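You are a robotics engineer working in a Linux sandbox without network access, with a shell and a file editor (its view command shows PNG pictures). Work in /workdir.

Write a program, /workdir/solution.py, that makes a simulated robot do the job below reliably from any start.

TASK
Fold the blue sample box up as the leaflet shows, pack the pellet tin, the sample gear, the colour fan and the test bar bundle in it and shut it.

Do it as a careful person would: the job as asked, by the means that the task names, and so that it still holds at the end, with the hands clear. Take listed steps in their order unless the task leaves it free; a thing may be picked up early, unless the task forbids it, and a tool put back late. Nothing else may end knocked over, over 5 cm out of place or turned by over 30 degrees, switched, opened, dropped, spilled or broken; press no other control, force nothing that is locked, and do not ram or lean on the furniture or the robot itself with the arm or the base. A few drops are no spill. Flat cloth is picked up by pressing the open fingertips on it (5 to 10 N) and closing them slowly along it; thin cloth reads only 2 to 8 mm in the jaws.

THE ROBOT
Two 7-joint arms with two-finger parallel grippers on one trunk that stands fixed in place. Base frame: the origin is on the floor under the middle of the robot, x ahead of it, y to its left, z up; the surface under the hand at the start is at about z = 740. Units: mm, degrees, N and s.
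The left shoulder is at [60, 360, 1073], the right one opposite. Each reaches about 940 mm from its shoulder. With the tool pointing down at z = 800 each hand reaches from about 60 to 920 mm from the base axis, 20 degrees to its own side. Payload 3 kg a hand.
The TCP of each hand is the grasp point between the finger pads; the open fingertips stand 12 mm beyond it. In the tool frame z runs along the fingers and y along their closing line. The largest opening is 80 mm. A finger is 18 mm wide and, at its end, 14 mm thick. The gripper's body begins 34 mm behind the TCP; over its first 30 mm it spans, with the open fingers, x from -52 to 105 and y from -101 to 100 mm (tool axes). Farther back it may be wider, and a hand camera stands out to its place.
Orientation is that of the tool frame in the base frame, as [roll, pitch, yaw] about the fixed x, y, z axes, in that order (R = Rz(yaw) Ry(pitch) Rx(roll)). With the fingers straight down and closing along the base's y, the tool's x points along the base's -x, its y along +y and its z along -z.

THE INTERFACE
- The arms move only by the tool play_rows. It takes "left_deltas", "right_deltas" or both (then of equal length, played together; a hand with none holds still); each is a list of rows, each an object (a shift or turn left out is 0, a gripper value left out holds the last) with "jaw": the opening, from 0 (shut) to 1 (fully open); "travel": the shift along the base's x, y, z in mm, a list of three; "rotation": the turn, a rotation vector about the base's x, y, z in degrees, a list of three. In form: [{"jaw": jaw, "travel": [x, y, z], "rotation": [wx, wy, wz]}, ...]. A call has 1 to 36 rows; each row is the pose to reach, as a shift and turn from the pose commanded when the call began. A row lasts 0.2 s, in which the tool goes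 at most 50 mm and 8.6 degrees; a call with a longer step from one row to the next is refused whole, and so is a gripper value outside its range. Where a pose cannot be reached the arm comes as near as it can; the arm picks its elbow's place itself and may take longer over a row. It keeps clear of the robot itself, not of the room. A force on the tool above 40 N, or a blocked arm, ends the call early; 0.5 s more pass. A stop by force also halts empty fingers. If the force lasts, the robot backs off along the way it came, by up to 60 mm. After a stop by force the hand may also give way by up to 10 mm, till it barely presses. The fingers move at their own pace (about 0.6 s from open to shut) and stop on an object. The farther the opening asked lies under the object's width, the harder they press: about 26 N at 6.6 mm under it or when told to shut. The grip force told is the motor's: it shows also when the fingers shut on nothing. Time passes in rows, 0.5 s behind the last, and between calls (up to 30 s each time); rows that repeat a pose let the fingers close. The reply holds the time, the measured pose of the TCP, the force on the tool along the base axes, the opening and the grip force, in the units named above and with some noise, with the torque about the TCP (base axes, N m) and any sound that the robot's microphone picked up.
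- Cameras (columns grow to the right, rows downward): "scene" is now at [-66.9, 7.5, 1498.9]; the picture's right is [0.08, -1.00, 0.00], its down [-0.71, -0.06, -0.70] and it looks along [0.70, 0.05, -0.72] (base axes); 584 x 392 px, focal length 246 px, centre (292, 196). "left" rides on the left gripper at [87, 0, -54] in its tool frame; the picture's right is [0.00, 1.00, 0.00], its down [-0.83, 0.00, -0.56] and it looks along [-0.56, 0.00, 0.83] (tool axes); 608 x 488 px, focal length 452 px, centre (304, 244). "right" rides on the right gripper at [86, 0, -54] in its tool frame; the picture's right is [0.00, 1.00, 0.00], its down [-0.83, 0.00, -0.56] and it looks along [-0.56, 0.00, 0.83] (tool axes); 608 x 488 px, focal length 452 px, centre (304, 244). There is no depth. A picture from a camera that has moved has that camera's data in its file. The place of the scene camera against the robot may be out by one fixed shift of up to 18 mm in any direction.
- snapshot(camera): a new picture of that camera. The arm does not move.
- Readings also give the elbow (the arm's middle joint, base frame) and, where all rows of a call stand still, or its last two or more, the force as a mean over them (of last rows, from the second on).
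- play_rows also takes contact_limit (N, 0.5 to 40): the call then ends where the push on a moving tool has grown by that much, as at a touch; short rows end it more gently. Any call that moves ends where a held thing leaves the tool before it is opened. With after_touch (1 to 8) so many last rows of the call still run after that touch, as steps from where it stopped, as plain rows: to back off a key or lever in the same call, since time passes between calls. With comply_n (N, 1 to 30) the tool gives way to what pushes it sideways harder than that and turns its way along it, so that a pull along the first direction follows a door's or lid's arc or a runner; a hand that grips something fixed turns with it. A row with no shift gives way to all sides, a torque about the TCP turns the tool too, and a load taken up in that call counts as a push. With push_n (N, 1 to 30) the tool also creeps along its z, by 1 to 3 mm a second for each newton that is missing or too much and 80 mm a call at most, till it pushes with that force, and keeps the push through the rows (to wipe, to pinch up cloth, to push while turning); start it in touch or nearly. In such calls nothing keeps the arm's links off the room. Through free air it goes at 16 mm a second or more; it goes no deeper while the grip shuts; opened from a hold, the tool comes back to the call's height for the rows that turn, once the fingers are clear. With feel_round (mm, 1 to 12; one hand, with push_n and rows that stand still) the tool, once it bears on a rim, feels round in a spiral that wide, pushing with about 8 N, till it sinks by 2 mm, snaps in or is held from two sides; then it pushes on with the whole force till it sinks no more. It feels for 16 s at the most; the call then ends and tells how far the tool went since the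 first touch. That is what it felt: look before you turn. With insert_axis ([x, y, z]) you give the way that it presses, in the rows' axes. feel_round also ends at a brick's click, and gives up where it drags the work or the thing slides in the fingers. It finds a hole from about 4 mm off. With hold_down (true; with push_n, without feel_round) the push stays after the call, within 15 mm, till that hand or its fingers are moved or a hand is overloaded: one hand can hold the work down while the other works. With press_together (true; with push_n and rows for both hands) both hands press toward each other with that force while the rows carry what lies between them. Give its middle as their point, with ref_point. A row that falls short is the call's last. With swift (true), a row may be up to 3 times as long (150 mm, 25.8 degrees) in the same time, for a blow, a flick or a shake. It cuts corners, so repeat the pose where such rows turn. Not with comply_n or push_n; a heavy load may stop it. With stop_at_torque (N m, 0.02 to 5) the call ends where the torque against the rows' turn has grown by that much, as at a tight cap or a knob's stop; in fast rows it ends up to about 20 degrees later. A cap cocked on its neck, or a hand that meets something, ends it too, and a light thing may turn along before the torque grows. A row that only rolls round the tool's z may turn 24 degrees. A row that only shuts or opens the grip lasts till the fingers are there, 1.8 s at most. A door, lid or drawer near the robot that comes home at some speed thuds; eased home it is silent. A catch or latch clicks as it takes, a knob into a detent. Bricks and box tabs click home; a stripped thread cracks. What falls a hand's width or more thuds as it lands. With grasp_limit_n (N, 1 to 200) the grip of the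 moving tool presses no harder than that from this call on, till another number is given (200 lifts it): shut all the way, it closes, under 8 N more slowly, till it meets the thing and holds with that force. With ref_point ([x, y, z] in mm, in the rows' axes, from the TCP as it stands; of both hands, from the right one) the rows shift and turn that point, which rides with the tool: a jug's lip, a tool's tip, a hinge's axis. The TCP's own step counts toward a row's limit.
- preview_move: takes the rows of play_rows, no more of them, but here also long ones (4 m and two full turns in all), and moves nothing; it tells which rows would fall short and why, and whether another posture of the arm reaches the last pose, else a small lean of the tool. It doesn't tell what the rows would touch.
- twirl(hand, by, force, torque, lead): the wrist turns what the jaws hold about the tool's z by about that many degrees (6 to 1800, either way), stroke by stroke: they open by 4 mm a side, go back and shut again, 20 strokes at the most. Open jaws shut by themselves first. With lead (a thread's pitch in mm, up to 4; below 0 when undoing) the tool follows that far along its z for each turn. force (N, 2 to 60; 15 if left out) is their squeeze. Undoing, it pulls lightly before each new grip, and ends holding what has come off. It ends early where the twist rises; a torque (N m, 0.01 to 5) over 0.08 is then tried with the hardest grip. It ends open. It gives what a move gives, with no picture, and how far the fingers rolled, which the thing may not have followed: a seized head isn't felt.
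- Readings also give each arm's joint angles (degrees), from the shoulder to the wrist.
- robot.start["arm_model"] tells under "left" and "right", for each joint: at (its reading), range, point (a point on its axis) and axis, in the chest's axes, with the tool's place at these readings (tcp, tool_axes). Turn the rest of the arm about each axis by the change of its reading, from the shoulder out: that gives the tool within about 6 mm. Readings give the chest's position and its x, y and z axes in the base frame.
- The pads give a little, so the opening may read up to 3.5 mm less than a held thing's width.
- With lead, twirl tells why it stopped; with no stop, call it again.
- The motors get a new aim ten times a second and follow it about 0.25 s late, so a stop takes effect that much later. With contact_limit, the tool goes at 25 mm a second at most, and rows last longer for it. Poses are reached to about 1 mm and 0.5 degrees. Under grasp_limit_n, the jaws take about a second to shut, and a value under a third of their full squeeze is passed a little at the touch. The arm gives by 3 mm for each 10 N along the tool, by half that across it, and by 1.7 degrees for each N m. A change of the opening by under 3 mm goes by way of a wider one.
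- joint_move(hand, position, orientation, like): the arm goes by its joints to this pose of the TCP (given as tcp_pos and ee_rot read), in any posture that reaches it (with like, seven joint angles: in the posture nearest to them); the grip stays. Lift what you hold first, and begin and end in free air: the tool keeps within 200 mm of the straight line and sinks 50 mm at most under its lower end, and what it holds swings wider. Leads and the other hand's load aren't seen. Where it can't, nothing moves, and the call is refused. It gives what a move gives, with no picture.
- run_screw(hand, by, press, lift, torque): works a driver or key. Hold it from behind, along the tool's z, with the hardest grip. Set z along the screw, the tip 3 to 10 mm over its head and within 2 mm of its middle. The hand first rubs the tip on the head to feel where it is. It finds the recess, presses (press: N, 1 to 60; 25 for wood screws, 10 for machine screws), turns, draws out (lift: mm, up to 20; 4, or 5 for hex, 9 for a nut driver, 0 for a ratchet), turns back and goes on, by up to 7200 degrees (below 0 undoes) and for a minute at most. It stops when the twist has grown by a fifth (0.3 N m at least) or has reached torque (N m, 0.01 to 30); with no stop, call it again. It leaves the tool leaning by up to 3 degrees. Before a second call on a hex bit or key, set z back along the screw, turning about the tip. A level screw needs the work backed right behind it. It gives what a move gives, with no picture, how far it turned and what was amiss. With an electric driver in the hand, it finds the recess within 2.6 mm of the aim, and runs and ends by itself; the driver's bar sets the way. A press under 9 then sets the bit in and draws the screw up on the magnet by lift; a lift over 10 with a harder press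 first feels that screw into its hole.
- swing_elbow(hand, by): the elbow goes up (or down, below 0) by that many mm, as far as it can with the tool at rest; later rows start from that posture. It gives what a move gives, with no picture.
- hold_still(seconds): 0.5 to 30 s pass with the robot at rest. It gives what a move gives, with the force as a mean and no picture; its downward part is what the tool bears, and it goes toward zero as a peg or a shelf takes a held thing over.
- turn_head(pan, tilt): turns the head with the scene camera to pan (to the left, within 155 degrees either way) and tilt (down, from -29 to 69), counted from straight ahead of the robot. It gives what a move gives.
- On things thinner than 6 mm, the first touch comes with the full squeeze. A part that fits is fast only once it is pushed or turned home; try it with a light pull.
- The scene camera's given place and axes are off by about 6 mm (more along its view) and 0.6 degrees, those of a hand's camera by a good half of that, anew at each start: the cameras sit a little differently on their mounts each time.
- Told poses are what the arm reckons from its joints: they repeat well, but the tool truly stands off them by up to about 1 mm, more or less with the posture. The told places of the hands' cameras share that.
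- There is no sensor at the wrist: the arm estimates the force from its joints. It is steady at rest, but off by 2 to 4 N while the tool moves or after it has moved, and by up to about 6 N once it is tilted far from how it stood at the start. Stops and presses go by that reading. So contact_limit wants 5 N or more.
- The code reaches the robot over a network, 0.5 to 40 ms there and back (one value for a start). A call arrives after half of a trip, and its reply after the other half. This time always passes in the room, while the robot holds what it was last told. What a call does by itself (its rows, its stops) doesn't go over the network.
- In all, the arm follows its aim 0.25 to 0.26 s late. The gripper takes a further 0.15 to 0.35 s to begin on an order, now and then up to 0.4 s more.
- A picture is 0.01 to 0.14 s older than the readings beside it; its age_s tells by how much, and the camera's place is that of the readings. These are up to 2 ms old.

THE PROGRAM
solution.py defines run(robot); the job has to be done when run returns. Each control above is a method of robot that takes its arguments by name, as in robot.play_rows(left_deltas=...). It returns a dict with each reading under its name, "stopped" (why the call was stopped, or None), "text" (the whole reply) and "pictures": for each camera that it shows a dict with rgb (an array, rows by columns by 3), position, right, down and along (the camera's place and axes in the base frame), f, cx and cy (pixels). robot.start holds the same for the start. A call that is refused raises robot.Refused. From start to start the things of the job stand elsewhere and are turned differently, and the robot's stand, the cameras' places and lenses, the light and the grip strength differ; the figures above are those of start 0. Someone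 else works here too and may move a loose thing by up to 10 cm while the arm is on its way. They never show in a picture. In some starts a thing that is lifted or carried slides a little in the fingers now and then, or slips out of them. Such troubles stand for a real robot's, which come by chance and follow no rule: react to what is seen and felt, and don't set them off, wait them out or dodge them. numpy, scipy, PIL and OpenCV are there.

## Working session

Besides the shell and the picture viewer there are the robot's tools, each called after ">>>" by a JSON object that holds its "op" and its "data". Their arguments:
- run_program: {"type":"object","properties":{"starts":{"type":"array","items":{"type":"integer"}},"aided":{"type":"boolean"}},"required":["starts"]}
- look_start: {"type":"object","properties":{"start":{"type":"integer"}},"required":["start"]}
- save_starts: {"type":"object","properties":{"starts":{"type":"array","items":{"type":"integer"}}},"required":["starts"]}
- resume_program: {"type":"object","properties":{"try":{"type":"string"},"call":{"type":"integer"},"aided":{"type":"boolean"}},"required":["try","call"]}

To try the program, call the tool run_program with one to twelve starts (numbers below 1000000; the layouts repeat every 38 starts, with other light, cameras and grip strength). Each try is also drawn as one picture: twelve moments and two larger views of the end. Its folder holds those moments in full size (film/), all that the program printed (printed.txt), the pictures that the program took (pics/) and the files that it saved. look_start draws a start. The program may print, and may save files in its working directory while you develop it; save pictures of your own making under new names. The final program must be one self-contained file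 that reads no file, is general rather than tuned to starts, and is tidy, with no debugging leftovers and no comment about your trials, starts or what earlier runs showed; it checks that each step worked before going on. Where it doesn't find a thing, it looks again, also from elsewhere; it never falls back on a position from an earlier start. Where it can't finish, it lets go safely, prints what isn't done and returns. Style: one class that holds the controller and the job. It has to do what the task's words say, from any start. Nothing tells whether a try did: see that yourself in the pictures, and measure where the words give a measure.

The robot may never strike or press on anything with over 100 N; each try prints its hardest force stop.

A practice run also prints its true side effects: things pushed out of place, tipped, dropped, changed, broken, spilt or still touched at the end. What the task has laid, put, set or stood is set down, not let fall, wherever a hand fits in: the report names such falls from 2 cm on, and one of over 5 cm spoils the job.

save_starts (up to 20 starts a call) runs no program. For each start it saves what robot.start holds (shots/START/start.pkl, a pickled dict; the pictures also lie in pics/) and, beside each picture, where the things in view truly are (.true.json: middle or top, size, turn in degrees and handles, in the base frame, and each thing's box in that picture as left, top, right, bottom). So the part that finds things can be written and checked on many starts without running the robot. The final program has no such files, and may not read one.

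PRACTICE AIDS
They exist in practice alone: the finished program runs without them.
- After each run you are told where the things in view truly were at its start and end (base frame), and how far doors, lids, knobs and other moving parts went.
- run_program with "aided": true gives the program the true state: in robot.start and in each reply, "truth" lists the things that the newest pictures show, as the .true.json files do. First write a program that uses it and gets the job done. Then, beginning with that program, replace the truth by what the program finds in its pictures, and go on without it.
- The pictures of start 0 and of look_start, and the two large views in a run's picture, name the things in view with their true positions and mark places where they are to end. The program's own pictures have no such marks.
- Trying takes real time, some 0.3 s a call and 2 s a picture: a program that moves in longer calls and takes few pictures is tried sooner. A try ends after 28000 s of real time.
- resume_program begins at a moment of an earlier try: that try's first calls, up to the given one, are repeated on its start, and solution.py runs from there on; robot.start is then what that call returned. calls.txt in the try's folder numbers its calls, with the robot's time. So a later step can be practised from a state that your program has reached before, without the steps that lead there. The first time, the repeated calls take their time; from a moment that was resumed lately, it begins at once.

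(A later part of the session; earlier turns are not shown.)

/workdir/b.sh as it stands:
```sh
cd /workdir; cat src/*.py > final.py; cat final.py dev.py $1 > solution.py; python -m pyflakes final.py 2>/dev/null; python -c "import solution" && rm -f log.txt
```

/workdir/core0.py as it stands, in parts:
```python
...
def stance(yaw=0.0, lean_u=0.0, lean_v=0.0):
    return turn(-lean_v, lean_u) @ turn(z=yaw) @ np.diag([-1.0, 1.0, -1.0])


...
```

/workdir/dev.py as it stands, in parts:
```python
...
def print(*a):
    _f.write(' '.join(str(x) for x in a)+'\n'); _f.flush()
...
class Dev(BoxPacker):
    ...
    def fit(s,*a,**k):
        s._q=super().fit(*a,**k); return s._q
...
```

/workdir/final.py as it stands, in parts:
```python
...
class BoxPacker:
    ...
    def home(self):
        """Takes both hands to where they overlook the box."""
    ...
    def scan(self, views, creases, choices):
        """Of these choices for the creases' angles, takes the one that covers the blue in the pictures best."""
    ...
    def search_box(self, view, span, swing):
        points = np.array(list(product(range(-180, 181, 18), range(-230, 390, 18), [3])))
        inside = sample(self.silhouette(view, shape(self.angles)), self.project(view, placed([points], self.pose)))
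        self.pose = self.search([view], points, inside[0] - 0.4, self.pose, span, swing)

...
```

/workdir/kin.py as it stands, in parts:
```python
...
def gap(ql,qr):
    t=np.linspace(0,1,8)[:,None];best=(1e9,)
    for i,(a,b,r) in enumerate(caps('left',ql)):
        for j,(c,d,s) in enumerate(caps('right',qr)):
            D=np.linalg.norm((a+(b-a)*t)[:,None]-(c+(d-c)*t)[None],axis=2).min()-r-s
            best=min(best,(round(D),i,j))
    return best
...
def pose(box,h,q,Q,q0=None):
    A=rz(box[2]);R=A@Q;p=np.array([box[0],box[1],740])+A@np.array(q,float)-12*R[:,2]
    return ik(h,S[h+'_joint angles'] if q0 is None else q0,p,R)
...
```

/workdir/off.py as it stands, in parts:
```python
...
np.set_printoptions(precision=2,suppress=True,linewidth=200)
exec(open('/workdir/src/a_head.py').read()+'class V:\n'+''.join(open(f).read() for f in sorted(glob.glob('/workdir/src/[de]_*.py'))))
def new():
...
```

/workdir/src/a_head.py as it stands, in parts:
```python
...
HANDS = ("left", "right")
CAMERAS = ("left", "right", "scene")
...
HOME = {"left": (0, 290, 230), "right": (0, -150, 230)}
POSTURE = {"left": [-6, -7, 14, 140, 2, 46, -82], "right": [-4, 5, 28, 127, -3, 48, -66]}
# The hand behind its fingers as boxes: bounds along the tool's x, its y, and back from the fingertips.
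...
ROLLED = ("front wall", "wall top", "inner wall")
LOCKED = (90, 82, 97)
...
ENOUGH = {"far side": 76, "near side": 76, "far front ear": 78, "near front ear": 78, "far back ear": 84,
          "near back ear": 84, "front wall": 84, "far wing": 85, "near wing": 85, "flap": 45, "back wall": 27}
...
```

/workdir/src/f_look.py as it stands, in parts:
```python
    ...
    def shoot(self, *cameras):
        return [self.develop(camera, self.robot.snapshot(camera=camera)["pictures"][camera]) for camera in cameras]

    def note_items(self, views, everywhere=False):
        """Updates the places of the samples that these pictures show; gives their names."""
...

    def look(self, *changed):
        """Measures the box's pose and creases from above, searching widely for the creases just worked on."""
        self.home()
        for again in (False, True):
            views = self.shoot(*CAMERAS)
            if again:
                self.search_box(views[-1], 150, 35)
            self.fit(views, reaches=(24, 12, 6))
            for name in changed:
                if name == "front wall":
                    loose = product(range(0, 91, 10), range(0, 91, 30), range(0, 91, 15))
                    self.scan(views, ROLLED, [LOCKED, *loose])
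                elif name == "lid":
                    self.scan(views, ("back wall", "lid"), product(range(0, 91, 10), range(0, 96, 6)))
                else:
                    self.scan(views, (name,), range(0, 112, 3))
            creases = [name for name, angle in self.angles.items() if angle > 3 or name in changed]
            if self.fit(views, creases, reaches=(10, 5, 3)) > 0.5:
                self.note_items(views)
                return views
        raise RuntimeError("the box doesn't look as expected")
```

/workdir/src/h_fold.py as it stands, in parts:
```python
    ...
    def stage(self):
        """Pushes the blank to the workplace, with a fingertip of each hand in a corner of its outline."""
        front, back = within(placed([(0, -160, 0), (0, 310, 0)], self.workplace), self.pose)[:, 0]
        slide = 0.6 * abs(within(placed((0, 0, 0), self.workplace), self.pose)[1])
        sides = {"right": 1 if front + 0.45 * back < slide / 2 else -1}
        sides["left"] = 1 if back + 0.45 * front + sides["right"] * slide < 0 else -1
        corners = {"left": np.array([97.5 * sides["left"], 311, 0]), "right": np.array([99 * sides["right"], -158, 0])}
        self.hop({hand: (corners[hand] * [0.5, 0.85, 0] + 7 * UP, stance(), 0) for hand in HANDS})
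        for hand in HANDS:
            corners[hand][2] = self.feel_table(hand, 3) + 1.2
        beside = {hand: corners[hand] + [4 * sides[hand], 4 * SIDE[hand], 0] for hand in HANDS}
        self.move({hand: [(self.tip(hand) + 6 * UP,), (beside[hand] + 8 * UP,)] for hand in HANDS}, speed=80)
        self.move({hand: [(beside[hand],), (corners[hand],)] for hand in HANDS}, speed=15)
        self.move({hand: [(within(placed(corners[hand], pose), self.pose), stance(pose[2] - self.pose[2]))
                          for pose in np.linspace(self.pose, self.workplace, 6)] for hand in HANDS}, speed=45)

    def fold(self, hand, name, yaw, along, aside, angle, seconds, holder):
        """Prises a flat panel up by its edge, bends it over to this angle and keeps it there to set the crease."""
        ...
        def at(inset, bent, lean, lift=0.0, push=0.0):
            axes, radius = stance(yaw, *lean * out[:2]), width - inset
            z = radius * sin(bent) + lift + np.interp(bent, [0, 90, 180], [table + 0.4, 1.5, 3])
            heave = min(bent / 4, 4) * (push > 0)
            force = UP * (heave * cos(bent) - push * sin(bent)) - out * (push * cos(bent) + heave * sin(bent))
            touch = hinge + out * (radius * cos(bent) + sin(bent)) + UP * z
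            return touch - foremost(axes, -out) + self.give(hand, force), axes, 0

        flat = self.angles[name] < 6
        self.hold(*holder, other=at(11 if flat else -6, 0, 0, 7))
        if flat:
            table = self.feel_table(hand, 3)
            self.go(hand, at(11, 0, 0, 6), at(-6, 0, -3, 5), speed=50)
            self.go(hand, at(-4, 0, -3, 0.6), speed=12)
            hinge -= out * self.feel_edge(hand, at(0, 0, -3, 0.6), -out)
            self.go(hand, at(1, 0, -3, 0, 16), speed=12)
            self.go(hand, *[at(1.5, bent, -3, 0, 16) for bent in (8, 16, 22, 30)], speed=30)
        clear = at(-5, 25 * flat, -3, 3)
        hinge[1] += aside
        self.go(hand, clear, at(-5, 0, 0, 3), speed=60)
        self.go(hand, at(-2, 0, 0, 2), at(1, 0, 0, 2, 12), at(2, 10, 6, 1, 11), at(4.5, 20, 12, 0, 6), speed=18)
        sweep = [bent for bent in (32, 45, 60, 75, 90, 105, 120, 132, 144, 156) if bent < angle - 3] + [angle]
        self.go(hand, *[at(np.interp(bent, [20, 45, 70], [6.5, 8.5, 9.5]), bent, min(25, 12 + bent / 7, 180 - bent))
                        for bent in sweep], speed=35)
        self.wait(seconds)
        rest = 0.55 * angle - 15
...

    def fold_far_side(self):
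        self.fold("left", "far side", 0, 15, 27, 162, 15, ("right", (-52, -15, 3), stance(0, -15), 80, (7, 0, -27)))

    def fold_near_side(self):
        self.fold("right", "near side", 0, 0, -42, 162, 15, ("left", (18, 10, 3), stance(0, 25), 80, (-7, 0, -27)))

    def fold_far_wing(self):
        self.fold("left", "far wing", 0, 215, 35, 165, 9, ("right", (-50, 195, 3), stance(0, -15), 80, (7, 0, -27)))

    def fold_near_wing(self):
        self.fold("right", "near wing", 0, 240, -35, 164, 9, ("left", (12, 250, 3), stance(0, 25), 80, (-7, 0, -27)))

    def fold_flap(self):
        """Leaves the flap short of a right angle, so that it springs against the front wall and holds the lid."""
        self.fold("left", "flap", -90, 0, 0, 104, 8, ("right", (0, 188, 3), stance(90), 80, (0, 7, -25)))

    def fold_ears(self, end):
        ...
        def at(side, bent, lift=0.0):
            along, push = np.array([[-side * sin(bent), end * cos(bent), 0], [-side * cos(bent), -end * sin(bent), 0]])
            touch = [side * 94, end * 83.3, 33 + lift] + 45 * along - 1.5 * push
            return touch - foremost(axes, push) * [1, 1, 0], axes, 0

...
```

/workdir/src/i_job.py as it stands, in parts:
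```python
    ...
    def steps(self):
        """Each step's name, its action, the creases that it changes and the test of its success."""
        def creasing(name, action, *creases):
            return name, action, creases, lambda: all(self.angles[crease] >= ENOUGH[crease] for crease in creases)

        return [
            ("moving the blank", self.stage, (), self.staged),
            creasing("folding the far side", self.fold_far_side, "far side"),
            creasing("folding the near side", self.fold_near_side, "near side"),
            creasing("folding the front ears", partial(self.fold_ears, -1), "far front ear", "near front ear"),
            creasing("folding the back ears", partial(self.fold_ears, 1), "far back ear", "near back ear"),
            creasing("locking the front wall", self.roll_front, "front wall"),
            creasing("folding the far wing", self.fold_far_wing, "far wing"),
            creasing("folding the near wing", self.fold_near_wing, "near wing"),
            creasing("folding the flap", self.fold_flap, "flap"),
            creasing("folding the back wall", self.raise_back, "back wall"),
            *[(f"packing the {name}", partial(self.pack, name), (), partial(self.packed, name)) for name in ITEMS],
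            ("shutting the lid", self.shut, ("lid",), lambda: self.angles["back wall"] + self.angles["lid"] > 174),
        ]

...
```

```bash
cd /workdir && cat > k5.py <<'E'
from kin import *
from core0 import stance
np.set_printoptions(precision=0,suppress=True,linewidth=200)
def homeq(h,j1,b):
    q=np.array([j1,3,6-j1,130,0,48,-79.]) if h=='left' else np.array([j1,13,23-j1,116,-3,51,-69.])
    for _ in range(6):
        q=pose(b,h,(0,290,230) if h=='left' else (0,-150,230),stance(-90 if h=='left' else 90),q); d=j1-q[0]; q[0]+=d; q[2]-=d
    return pose(b,h,(0,290,230) if h=='left' else (0,-150,230),stance(-90 if h=='left' else 90),q)
PA={'far0':((142,15,2),stance(0,-1.5),(-50,-15,0),stance(0,-15)),'far1':((62,42,20),stance(0,18),(-50,-15,0),stance(0,-15)),
'near0':((14,10,0),stance(0,26),(-140,-10,15),stance(0,1.5)),'near1':((14,10,0),stance(0,26),(-130,-42,30),stance(0,-18)),'near2':((14,10,0),stance(0,26),(-62,-42,20),stance(0,-18)),
'front':((-20,46,4),stance(-15,12,26),(50,-82,5),stance(0,3)),
'fwing0':((128,215,2),stance(0,-1.5),(-48,195,0),stance(0,-15)),
'nwing0':((8,250,0),stance(0,26),(-127,240,15),stance(0,1.5)),'nwing':((8,250,0),stance(0,26),(-62,205,14),stance(0,-16)),
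'flap':((0,345,2),stance(-90,0,-1.5),(0,190,0),stance(90)),'back':((35,54,230),stance(0,0,-50),(-91.5,-15,50),stance(0,-15))}
for b in [(480,10,3),(520,10,3),(555,10,3),(605,10,3)]:
  print(b,homeq('left',-32,b),homeq('right',0,b))
  for jl,jr in ((-20,0),(-32,0),(-45,0),(-32,-15),(-32,20),(-32,40)):
    h=homeq('left',jl,b),homeq('right',jr,b);o=[]
    for n,(l,Lq,r,Rq) in PA.items():
        Q=np.array([pose(b,'left',l,Lq,h[0]),pose(b,'right',r,Rq,h[1])]);rg=np.array(AM['left']['range']);m=np.minimum(Q-rg[:,0],rg[:,1]-Q)
        o.append(f"{n}:{gap(*Q)[0]}"+(f"/s{Q[:,5].min():.0f}" if Q[:,5].min()<10 else '')+(f"/m{m.min():.0f}" if m.min()<15 else ''))
    print('  ',jl,jr,*o)
E
python k5.py
```

```text
(480, 10, 3) [-32. -21.  41. 150.  19.  48. -93.] [  0.  -5.  27. 138.   3.  46. -68.]
   -20 0 far0:34/s3 far1:46/s3 near0:41 near1:90/m0 near2:45/s3/m15 front:42 fwing0:12 nwing0:29 nwing:30 flap:53/s9 back:-7
   -32 0 far0:41/s3 far1:51/s3 near0:43 near1:97/m0 near2:49/s3/m15 front:58 fwing0:12 nwing0:24 nwing:28 flap:53 back:-14
   -45 0 far0:11/s3 far1:25/s3 near0:3 near1:38/m0 near2:17/s3/m15 front:57 fwing0:10 nwing0:19 nwing:25 flap:53 back:-37
   -32 -15 far0:41/s8 far1:51/s8 near0:43 near1:96/m0 near2:49/m8 front:73 fwing0:12 nwing0:24 nwing:28 flap:53 back:-8
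   -32 20 far0:41/s0 far1:51/s0 near0:43 near1:101/s5/m0 near2:49/s-4 front:37 fwing0:12 nwing0:24 nwing:28 flap:53 back:-28/s8
   -32 40 far0:41/s-0 far1:51/s-0 near0:43 near1:109/s-5 near2:49/s-5 front:18 fwing0:12 nwing0:24 nwing:28 flap:53 back:-47/s4
(520, 10, 3) [-32. -12.  40. 144.  11.  46. -87.] [  0.   1.  25. 131.  -1.  48. -67.]
   -20 0 far0:30/s4 far1:44/s4 near0:39 near1:104/s5/m9 near2:43/s-0 front:35 fwing0:15 nwing0:26 nwing:32 flap:53 back:52
   -32 0 far0:33/s4 far1:46/s4 near0:41 near1:106/s5/m9 near2:45/s-0 front:48 fwing0:12 nwing0:21 nwing:29 flap:53 back:50
   -45 0 far0:37/s4 far1:50/s4 near0:43 near1:108/s5/m9 near2:48/s-0 front:63 fwing0:11 nwing0:19 nwing:28 flap:53 back:-28
   -32 -15 far0:33/s7 far1:46/s7 near0:41 near1:102/m5 near2:45/s4 front:61 fwing0:12 nwing0:21 nwing:29 flap:53 back:45
   -32 20 far0:33/s2 far1:46/s2 near0:41 near1:106/s-4 near2:45/s-2 front:29 fwing0:12 nwing0:21 nwing:29 flap:53 back:50/s7
   -32 40 far0:33/s3 far1:46/s3 near0:41 near1:106/s-5 near2:45/s-2 front:12 fwing0:12 nwing0:21 nwing:29 flap:42 back:50/s5
(555, 10, 3) [-32.  -5.  39. 137.   4.  47. -83.] [  0.   7.  24. 125.  -4.  49. -67.]
   -20 0 far0:27/s5 far1:43/s5 near0:32 near1:103/s-0 near2:42/s1 front:30 fwing0:16 nwing0:22 nwing:34 flap:43 back:47/s10
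   -32 0 far0:30/s5 far1:44/s5 near0:36 near1:104/s-0 near2:43/s1 front:42 fwing0:13 nwing0:17 nwing:31 flap:53 back:48/s10
   -45 0 far0:32/s5 far1:46/s5 near0:40 near1:105/s-0 near2:45/s1 front:54 fwing0:12 nwing0:14 nwing:29 flap:53 back:49/s10
   -32 -15 far0:30/s8 far1:44/s8 near0:36 near1:104/s6 near2:43/s4 front:54 fwing0:13 nwing0:17 nwing:31 flap:53 back:48
   -32 20 far0:30/s5 far1:44/s5 near0:36 near1:104/s-3 near2:43/s-0 front:24 fwing0:13 nwing0:17 nwing:31 flap:43 back:48/s7
   -32 40 far0:30/s6 far1:44/s6 near0:36 near1:104/s-3 near2:43/s1 front:9 fwing0:13 nwing0:17 nwing:31 flap:28 back:48/s7
(605, 10, 3) [-32.   5.  39. 128.  -4.  48. -78.] [  0.  15.  23. 115.  -7.  52. -66.]
   -20 0 far0:15/s9 far1:42/s9 near0:19 near1:99/s0 near2:41/s4 front:27 fwing0:8 nwing0:13 nwing:30 flap:27 back:33
   -32 0 far0:21/s9 far1:43/s9 near0:24 near1:102/s0 near2:42/s4 front:37 fwing0:5 nwing0:8 nwing:29 flap:39 back:33
   -45 0 far0:24/s9 far1:44/s9 near0:28 near1:104/s0 near2:43/s4 front:48 fwing0:4 nwing0:6 nwing:29 flap:51 back:33
   -32 -15 far0:21 far1:43 near0:24 near1:102/s4 near2:42/s6 front:50 fwing0:5 nwing0:8 nwing:29 flap:46 back:33
   -32 20 far0:21/s9 far1:43/s9 near0:24 near1:102/s-1 near2:42/s3 front:21 fwing0:5 nwing0:8 nwing:29 flap:28 back:33/s10
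   -32 40 far0:21 far1:43 near0:24 near1:102/s0 near2:42/s5 front:8 fwing0:5 nwing0:8 nwing:29 flap:15 back:33
```

```bash
cd /workdir && python - <<'E'
s=open('k5.py').read()
a=s.index("PA={");b=s.index("'flap'")
s=s[:a]+"""PA={'FAIL':((14,10,0),stance(0,25),(-139,0,20),stance(0,3)),'far0':((140,20,20),stance(0,-1),(-38,-15,0),stance(0,-21)),'far1':((68,42,16),stance(0,18),(-38,-15,0),stance(0,-21)),
'near0':((34,10,0),stance(0,25),(-140,-15,20),stance(0,1)),'near1':((34,10,0),stance(0,25),(-130,-42,30),stance(0,-15)),'near2':((34,10,0),stance(0,25),(-68,-42,16),stance(0,-18)),
'front':((-20,46,4),stance(-15,12,26),(50,-82,5),stance(0,3)),
'fwing0':((127,230,20),stance(0,-1),(-45,195,0),stance(0,-21)),'fwing':((62,250,10),stance(0,15),(-45,195,0),stance(0,-21)),
'nwing0':((46,245,0),stance(0,28),(-127,225,20),stance(0,1)),'nwing':((46,245,0),stance(0,28),(-62,205,14),stance(0,-16)),
"""+s[b:]
s=s.replace("((-20,0),(-32,0),(-45,0),(-32,-15),(-32,20),(-32,40))","((0,0),(-20,0),(-32,0),(-20,20),(-20,40))").replace("(520,10,3),","").replace("605","600")
open('k5.py','w').write(s)
E
python k5.py
```

```text
(480, 10, 3) [-32. -21.  41. 150.  19.  48. -93.] [  0.  -5.  27. 138.   3.  46. -68.]
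   0 0 FAIL:25 far0:42/s-2 far1:58/s-2 near0:54 near1:98/m6 near2:62/s3/m12 front:26 fwing0:44 fwing:50 nwing0:72 nwing:85 flap:43/s6 back:35
   -20 0 FAIL:29 far0:48/s-2 far1:61/s-2 near0:59 near1:107/m6 near2:66/s3/m12 front:42 fwing0:37 fwing:44 nwing0:65 nwing:76 flap:53/s9 back:-7
   -32 0 FAIL:30 far0:54/s-2 far1:65/s-2 near0:61 near1:113/m6 near2:69/s3/m12 front:58 fwing0:37 fwing:43 nwing0:64 nwing:74 flap:53 back:-14
   -20 20 FAIL:29 far0:48/s-6 far1:61/s-6 near0:59 near1:111/s3 near2:66/s-5 front:21 fwing0:37 fwing:44 nwing0:65 nwing:76 flap:53/s9 back:-22/s8
   -20 40 FAIL:29 far0:48/s-6 far1:61/s-6 near0:59 near1:111/s-2 near2:66/s-5 front:1 fwing0:37 fwing:44 nwing0:65 nwing:76 flap:46/s9 back:-39/s4
(555, 10, 3) [-32.  -5.  39. 137.   4.  47. -83.] [  0.   7.  24. 125.  -4.  49. -67.]
   0 0 FAIL:10 far0:41/s-1 far1:58/s-1 near0:35 near1:101/s3 near2:63/s-0 front:16 fwing0:53 fwing:55 nwing0:53 nwing:71 flap:18 back:44/s10
   -20 0 FAIL:17 far0:42/s-1 far1:58/s-1 near0:45 near1:109/s3 near2:63/s-0 front:30 fwing0:42 fwing:47 nwing0:49 nwing:70 flap:43 back:47/s10
   -32 0 FAIL:21 far0:44/s-1 far1:59/s-1 near0:50 near1:110/s3 near2:64/s-0 front:42 fwing0:38 fwing:45 nwing0:48 nwing:70 flap:53 back:48/s10
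   -20 20 FAIL:17 far0:42/s-2 far1:58/s-2 near0:45 near1:109/s0 near2:63/s-1 front:12 fwing0:42 fwing:47 nwing0:49 nwing:70 flap:29 back:47/s7
   -20 40 FAIL:17 far0:42/s-0 far1:58/s-0 near0:45 near1:109/s0 near2:63/s-0 front:-3 fwing0:42 fwing:47 nwing0:49 nwing:70 flap:14 back:47/s7
(600, 10, 3) [-32.   4.  39. 129.  -3.  48. -78.] [  0.  14.  23. 116.  -7.  52. -66.]
   0 0 FAIL:-3 far0:30/s2 far1:55/s2 near0:21 near1:84/s4 near2:51/s2 front:13 fwing0:51 fwing:57 nwing0:32 nwing:56 flap:6 back:33
   -20 0 FAIL:6 far0:38/s2 far1:57/s2 near0:32 near1:98/s4 near2:62/s2 front:27 fwing0:43 fwing:49 nwing0:34 nwing:56 flap:28 back:35
   -32 0 FAIL:10 far0:42/s2 far1:58/s2 near0:38 near1:102/s4 near2:63/s2 front:37 fwing0:40 fwing:46 nwing0:34 nwing:57 flap:41 back:35
   -20 20 FAIL:6 far0:38/s2 far1:57/s2 near0:32 near1:98/s3 near2:62/s2 front:10 fwing0:43 fwing:49 nwing0:34 nwing:56 flap:16 back:35/s10
   -20 40 FAIL:6 far0:38/s4 far1:57/s4 near0:32 near1:98/s4 near2:62/s4 front:-3 fwing0:43 fwing:49 nwing0:34 nwing:56 flap:3 back:35
```

```bash
cd /workdir
python - <<'E'
s=open('src/h_fold.py').read()
a=s.index('    def fold_far_side');b=s.index('    def fold_flap')
s=s[:a]+'''    def fold_near_side(self):
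        self.fold("right", "near side", 0, -10, -32, 162, 15, ("left", (38, 10, 3), stance(0, 25), 80, (-7, 0, -27)))

    def fold_far_side(self):
        self.fold("left", "far side", 0, 8, 34, 162, 15, ("right", (-40, -15, 3), stance(0, -20), 80, (7, 0, -27)))

    def fold_near_wing(self):
        self.fold("right", "near wing", 0, 232, -27, 164, 9, ("left", (50, 250, 3), stance(0, 27), 80, (-7, 0, -27)))

    def fold_far_wing(self):
        self.fold("left", "far wing", 0, 218, 32, 166, 9, ("right", (-45, 195, 3), stance(0, -20), 80, (7, 0, -27)))

'''+s[b:]
s=s.replace('at(-6, 0, -3, 5)','at(-6, 0, -1.5, 5)').replace('0, -3, 0.6)','0, -1.5, 0.6)').replace(', -3, 0, 16)',', -1.5, 0, 16)').replace('25 * flat, -3, 3)','25 * flat, 0, 3)')
s=s.replace('''for hand in HANDS}, speed=45)
''','''for hand in HANDS}, speed=45)
        self.pose = self.workplace.copy()
''')
open('src/h_fold.py','w').write(s)
s=open('src/i_job.py').read()
for w in('side','wing'):
    A=f'''            creasing("folding the far {w}", self.fold_far_{w}, "far {w}"),\n''';B=A.replace('far','near')
    s=s.replace(A+B,B+A)
open('src/i_job.py','w').write(s)
s=open('src/a_head.py').read()
s=s.replace('"left": [-6, -7, 14, 140, 2, 46, -82], "right": [-4, 5, 28, 127, -3, 48, -66]','"left": [-15, -6, 22, 138, 3, 46, -82], "right": [-8, 6, 32, 126, -4, 49, -66]')
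open('src/a_head.py','w').write(s)
s=open('src/f_look.py').read()
a=s.index('    def look(')
s=s[:a]+'''    def guess(self, views, creases):
        """Searches the whole range of these creases' angles."""
        for name in creases:
            if name == "front wall":
                self.scan(views, ROLLED, [LOCKED, *product(range(0, 71, 10), range(0, 61, 15), range(0, 61, 20))])
            elif name == "lid":
                self.scan(views, ("back wall", "lid"), product(range(0, 91, 10), range(0, 96, 6)))
            else:
                self.scan(views, (name,), range(-30 * name.endswith("ear"), 112, 3))

    def look(self, *changed):
        """Measures the box's pose and creases from above, searching widely for the creases just worked on."""
        self.home()
        for again in (False, True):
            views = self.shoot(*CAMERAS)
            if again:
                self.search_box(views[-1], 150, 35)
            self.guess(views, changed)
            before = self.pose
            self.fit(views, reaches=(24, 12, 6))
            if np.abs(self.pose - before).max() > 4:
                self.guess(views, changed)
            creases = [name for name, angle in self.angles.items() if abs(angle) > 3 or name in changed]
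            if self.fit(views, creases, reaches=(10, 5, 3)) > 0.5 - 0.1 * again:
                self.note_items(views)
                return
        raise RuntimeError("the box doesn't look as expected")

'''
open('src/f_look.py','w').write(s)
s=open('src/i_job.py').read()
s=s.replace('''        def creasing(name, action, *creases):
            return name, action, creases, lambda: all(self.angles[crease] >= ENOUGH[crease] for crease in creases)
''','''        def creasing(name, action, *creases, flexed=()):
            return name, action, creases + flexed, lambda: all(self.angles[each] >= ENOUGH[each] for each in creases)
''')
s=s.replace('self.fold_near_side, "near side")','self.fold_near_side, "near side",\n                     flexed=("near front ear", "near back ear"))')
s=s.replace('self.fold_far_side, "far side")','self.fold_far_side, "far side", flexed=("far front ear", "far back ear"))')
open('src/i_job.py','w').write(s)
E
grep -n "look()" src/*.py; ./b.sh
```

```text
src/i_job.py:52:                            self.look()
```

>>> {"op": "run_program", "data": {"starts": [0,12,16], "aided": true}}

```text
start 0: the program ran to its end; ended at 629 s after 300 calls; force stops 0; side effects: none; picture: runs/061_start0/film.png
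truly, at the start (base frame, mm): blue sample box middle [618.0, 35.0, 741.0], turned 16.0 degrees; pellet tin middle [589.0, -271.0, 749.0], turned -36.0 degrees; blue sample box inside top [617.0, 37.0, 743.0], turned 16.0 degrees; sample gear middle [726.0, -230.0, 748.0], turned 174.0 degrees; colour fan middle [639.0, 438.0, 748.0], turned -140.0 degrees; test bar bundle middle [752.0, 361.0, 748.0], turned -43.0 degrees; blue sample box lid middle [558.0, 246.0, 741.0], turned to 0.0 degrees (shut 90.0, open 0.0); blue sample box inner wall middle [664.0, -128.0, 741.0], turned to 0.0 degrees (shut 90.0, open 0.0); blue sample box wall top middle [657.0, -100.0, 741.0], turned to -0.0 degrees (shut 90.0, open 0.0); blue sample box left front ear middle [536.0, -105.0, 741.0], turned to -0.0 degrees (shut 90.0, open 0.0); blue sample box lid flap middle [530.0, 345.0, 741.0], turned to 0.0 degrees (shut 90.0, open 0.0); blue sample box front wall middle [649.0, -73.0, 741.0], turned to -0.0 degrees (shut 90.0, open 0.0); blue sample box right lid wing middle [660.0, 279.0, 741.0], turned to 0.0 degrees (shut 90.0, open 0.0); blue sample box left lid wing middle [454.0, 220.0, 741.0], turned to 0.0 degrees (shut 90.0, open 0.0); blue sample box back wall middle [587.0, 143.0, 741.0], turned to -0.0 degrees (shut 90.0, open 0.0); blue sample box right back ear middle [700.0, 175.0, 741.0], turned to 0.0 degrees (shut 90.0, open 0.0)
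truly, at the end (base frame, mm): blue sample box middle [599.0, 17.0, 742.0], turned 5.0 degrees; pellet tin middle [583.0, -343.0, 749.0], turned -36.0 degrees; blue sample box inside top [599.0, 19.0, 743.0], turned 5.0 degrees; sample gear middle [753.0, -282.0, 748.0], turned 174.0 degrees; colour fan middle [704.0, 497.0, 748.0], turned -140.0 degrees; test bar bundle middle [595.0, 536.0, 748.0], turned -43.0 degrees
truly, parts that move: blue sample box lid turns from 90 (shut) to 0 (open) degrees: 0 at the start, -0.1 to 0.2 on the way, 0 at the end; blue sample box inner wall turns from 90 (shut) to 0 (open) degrees: 0 at the start, 0 to 107.3 on the way, 62.8 at the end; blue sample box wall top turns from 90 (shut) to 0 (open) degrees: -0 at the start, -0.1 to 97.6 on the way, 54.3 at the end; blue sample box left front ear turns from 90 (shut) to 0 (open) degrees: -0 at the start, -52.5 to 156.4 on the way, 89 at the end; blue sample box lid flap turns from 90 (shut) to 0 (open) degrees: 0 at the start, 0 to 0.2 on the way, 0 at the end; blue sample box front wall turns from 90 (shut) to 0 (open) degrees: -0 at the start, -0 to 89.9 on the way, 50.9 at the end; blue sample box right lid wing turns from 90 (shut) to 0 (open) degrees: 0 at the start, -0.1 to 160.7 on the way, 95.5 at the end; blue sample box left lid wing turns from 90 (shut) to 0 (open) degrees: 0 at the start, -0.3 to 161.3 on the way, 96.1 at the end

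start 12: the program ran to its end; ended at 1501 s after 919 calls; force stops 0; side effects: none; picture: runs/061_start12/film.png
truly, at the start (base frame, mm): blue sample box middle [558.0, 20.0, 741.0], turned 7.0 degrees; pellet tin middle [603.0, -330.0, 749.0], turned -19.0 degrees; blue sample box inside top [558.0, 22.0, 743.0], turned 7.0 degrees; sample gear middle [857.0, -206.0, 748.0], turned -154.0 degrees; colour fan middle [733.0, 462.0, 748.0], turned 65.0 degrees; test bar bundle middle [495.0, 426.0, 748.0], turned -66.0 degrees; blue sample box left lid wing middle [425.0, 228.0, 741.0], turned to 0.0 degrees (shut 90.0, open 0.0); blue sample box left front ear middle [456.0, -105.0, 741.0], turned to -0.0 degrees (shut 90.0, open 0.0); blue sample box inner wall middle [579.0, -148.0, 741.0], turned to -0.0 degrees (shut 90.0, open 0.0); blue sample box lid middle [532.0, 238.0, 741.0], turned to 0.0 degrees (shut 90.0, open 0.0); blue sample box lid flap middle [520.0, 340.0, 741.0], turned to 0.0 degrees (shut 90.0, open 0.0); blue sample box wall top middle [575.0, -120.0, 741.0], turned to -0.0 degrees (shut 90.0, open 0.0); blue sample box front wall middle [572.0, -91.0, 741.0], turned to -0.0 degrees (shut 90.0, open 0.0); blue sample box left back ear middle [429.0, 117.0, 741.0], turned to 0.0 degrees (shut 90.0, open 0.0); blue sample box back wall middle [545.0, 132.0, 741.0], turned to -0.0 degrees (shut 90.0, open 0.0); blue sample box right lid wing middle [637.0, 254.0, 741.0], turned to 0.0 degrees (shut 90.0, open 0.0)
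truly, at the end (base frame, mm): blue sample box middle [554.0, 14.0, 741.0], turned 3.0 degrees; pellet tin middle [516.0, 41.0, 752.0], turned 41.0 degrees; blue sample box inside top [554.0, 15.0, 743.0], turned 3.0 degrees; sample gear middle [790.0, -244.0, 748.0], turned -153.0 degrees; colour fan middle [733.0, 462.0, 748.0], turned 65.0 degrees; test bar bundle middle [495.0, 426.0, 748.0], turned -66.0 degrees; blue sample box lid flap middle [540.0, 264.0, 897.0], turned to 59.0 degrees (shut 90.0, open 0.0); blue sample box left lid wing middle [459.0, 189.0, 842.0], turned to 96.1 degrees (shut 90.0, open 0.0)
truly, parts that move: blue sample box left lid wing turns from 90 (shut) to 0 (open) degrees: 0 at the start, -0.2 to 161.3 on the way, 96.1 at the end; blue sample box left front ear turns from 90 (shut) to 0 (open) degrees: -0 at the start, -53.2 to 157.2 on the way, 89.9 at the end; blue sample box inner wall turns from 90 (shut) to 0 (open) degrees: -0 at the start, -0 to 109.8 on the way, 97.7 at the end; blue sample box lid turns from 90 (shut) to 0 (open) degrees: 0 at the start, -0.3 to 6.5 on the way, -0.3 at the end; blue sample box lid flap turns from 90 (shut) to 0 (open) degrees: 0 at the start, 0 to 103.7 on the way, 59 at the end; blue sample box wall top turns from 90 (shut) to 0 (open) degrees: -0 at the start, -0.1 to 97.4 on the way, 81.4 at the end; blue sample box front wall turns from 90 (shut) to 0 (open) degrees: -0 at the start, -0 to 90 on the way, 89.5 at the end; blue sample box left back ear turns from 90 (shut) to 0 (open) degrees: 0 at the start, -57.5 to 158.6 on the way, 92.9 at the end

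start 16: the program ran to its end; ended at 917 s after 439 calls; force stops 2, the hardest at 46 N; side effects: colour fan was let fall 3 cm into its place; picture: runs/061_start16/film.png
truly, at the start (base frame, mm): blue sample box middle [503.0, 162.0, 741.0], turned -6.0 degrees; pellet tin middle [439.0, -263.0, 749.0], turned -120.0 degrees; blue sample box inside top [503.0, 164.0, 743.0], turned -6.0 degrees; sample gear middle [527.0, -122.0, 748.0], turned -50.0 degrees; colour fan middle [692.0, 517.0, 748.0], turned 134.0 degrees; test bar bundle middle [574.0, 603.0, 748.0], turned -99.0 degrees; blue sample box right front ear middle [607.0, 37.0, 741.0], turned to -0.0 degrees (shut 90.0, open 0.0); blue sample box inner wall middle [484.0, -6.0, 741.0], turned to -0.0 degrees (shut 90.0, open 0.0); blue sample box wall top middle [487.0, 22.0, 741.0], turned to -0.0 degrees (shut 90.0, open 0.0); blue sample box front wall middle [490.0, 51.0, 741.0], turned to -0.0 degrees (shut 90.0, open 0.0); blue sample box right side middle [619.0, 149.0, 741.0], turned to 0.0 degrees (shut 90.0, open 0.0); blue sample box left lid wing middle [421.0, 395.0, 741.0], turned to 0.0 degrees (shut 90.0, open 0.0); leaflet middle [823.0, 201.0, 873.0], turned -90.0 degrees; blue sample box left back ear middle [399.0, 286.0, 741.0], turned to 0.0 degrees (shut 90.0, open 0.0); blue sample box lid middle [527.0, 380.0, 741.0], turned to 0.0 degrees (shut 90.0, open 0.0); blue sample box lid flap middle [539.0, 482.0, 741.0], turned to 0.0 degrees (shut 90.0, open 0.0)
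truly, at the end (base frame, mm): blue sample box middle [462.0, -62.0, 741.0], turned 9.0 degrees
truly, parts that move: blue sample box right front ear turns from 90 (shut) to 0 (open) degrees: -0 at the start, -57.3 to 157.1 on the way, 89.6 at the end; blue sample box inner wall turns from 90 (shut) to 0 (open) degrees: -0 at the start, -0 to 109 on the way, 96.5 at the end; blue sample box wall top turns from 90 (shut) to 0 (open) degrees: -0 at the start, -0.1 to 97.6 on the way, 82.6 at the end; blue sample box front wall turns from 90 (shut) to 0 (open) degrees: -0 at the start, -0.1 to 90.5 on the way, 89.5 at the end; blue sample box right side turns from 90 (shut) to 0 (open) degrees: 0 at the start, 0 to 154.2 on the way, 89.5 at the end; blue sample box left lid wing turns from 90 (shut) to 0 (open) degrees: 0 at the start, -0.5 to 162.6 on the way, 96.7 at the end; blue sample box left back ear turns from 90 (shut) to 0 (open) degrees: 0 at the start, -58.5 to 157.3 on the way, 90.4 at the end; blue sample box lid turns from 90 (shut) to 0 (open) degrees: 0 at the start, -1.3 to 92.8 on the way, 92.8 at the end
```

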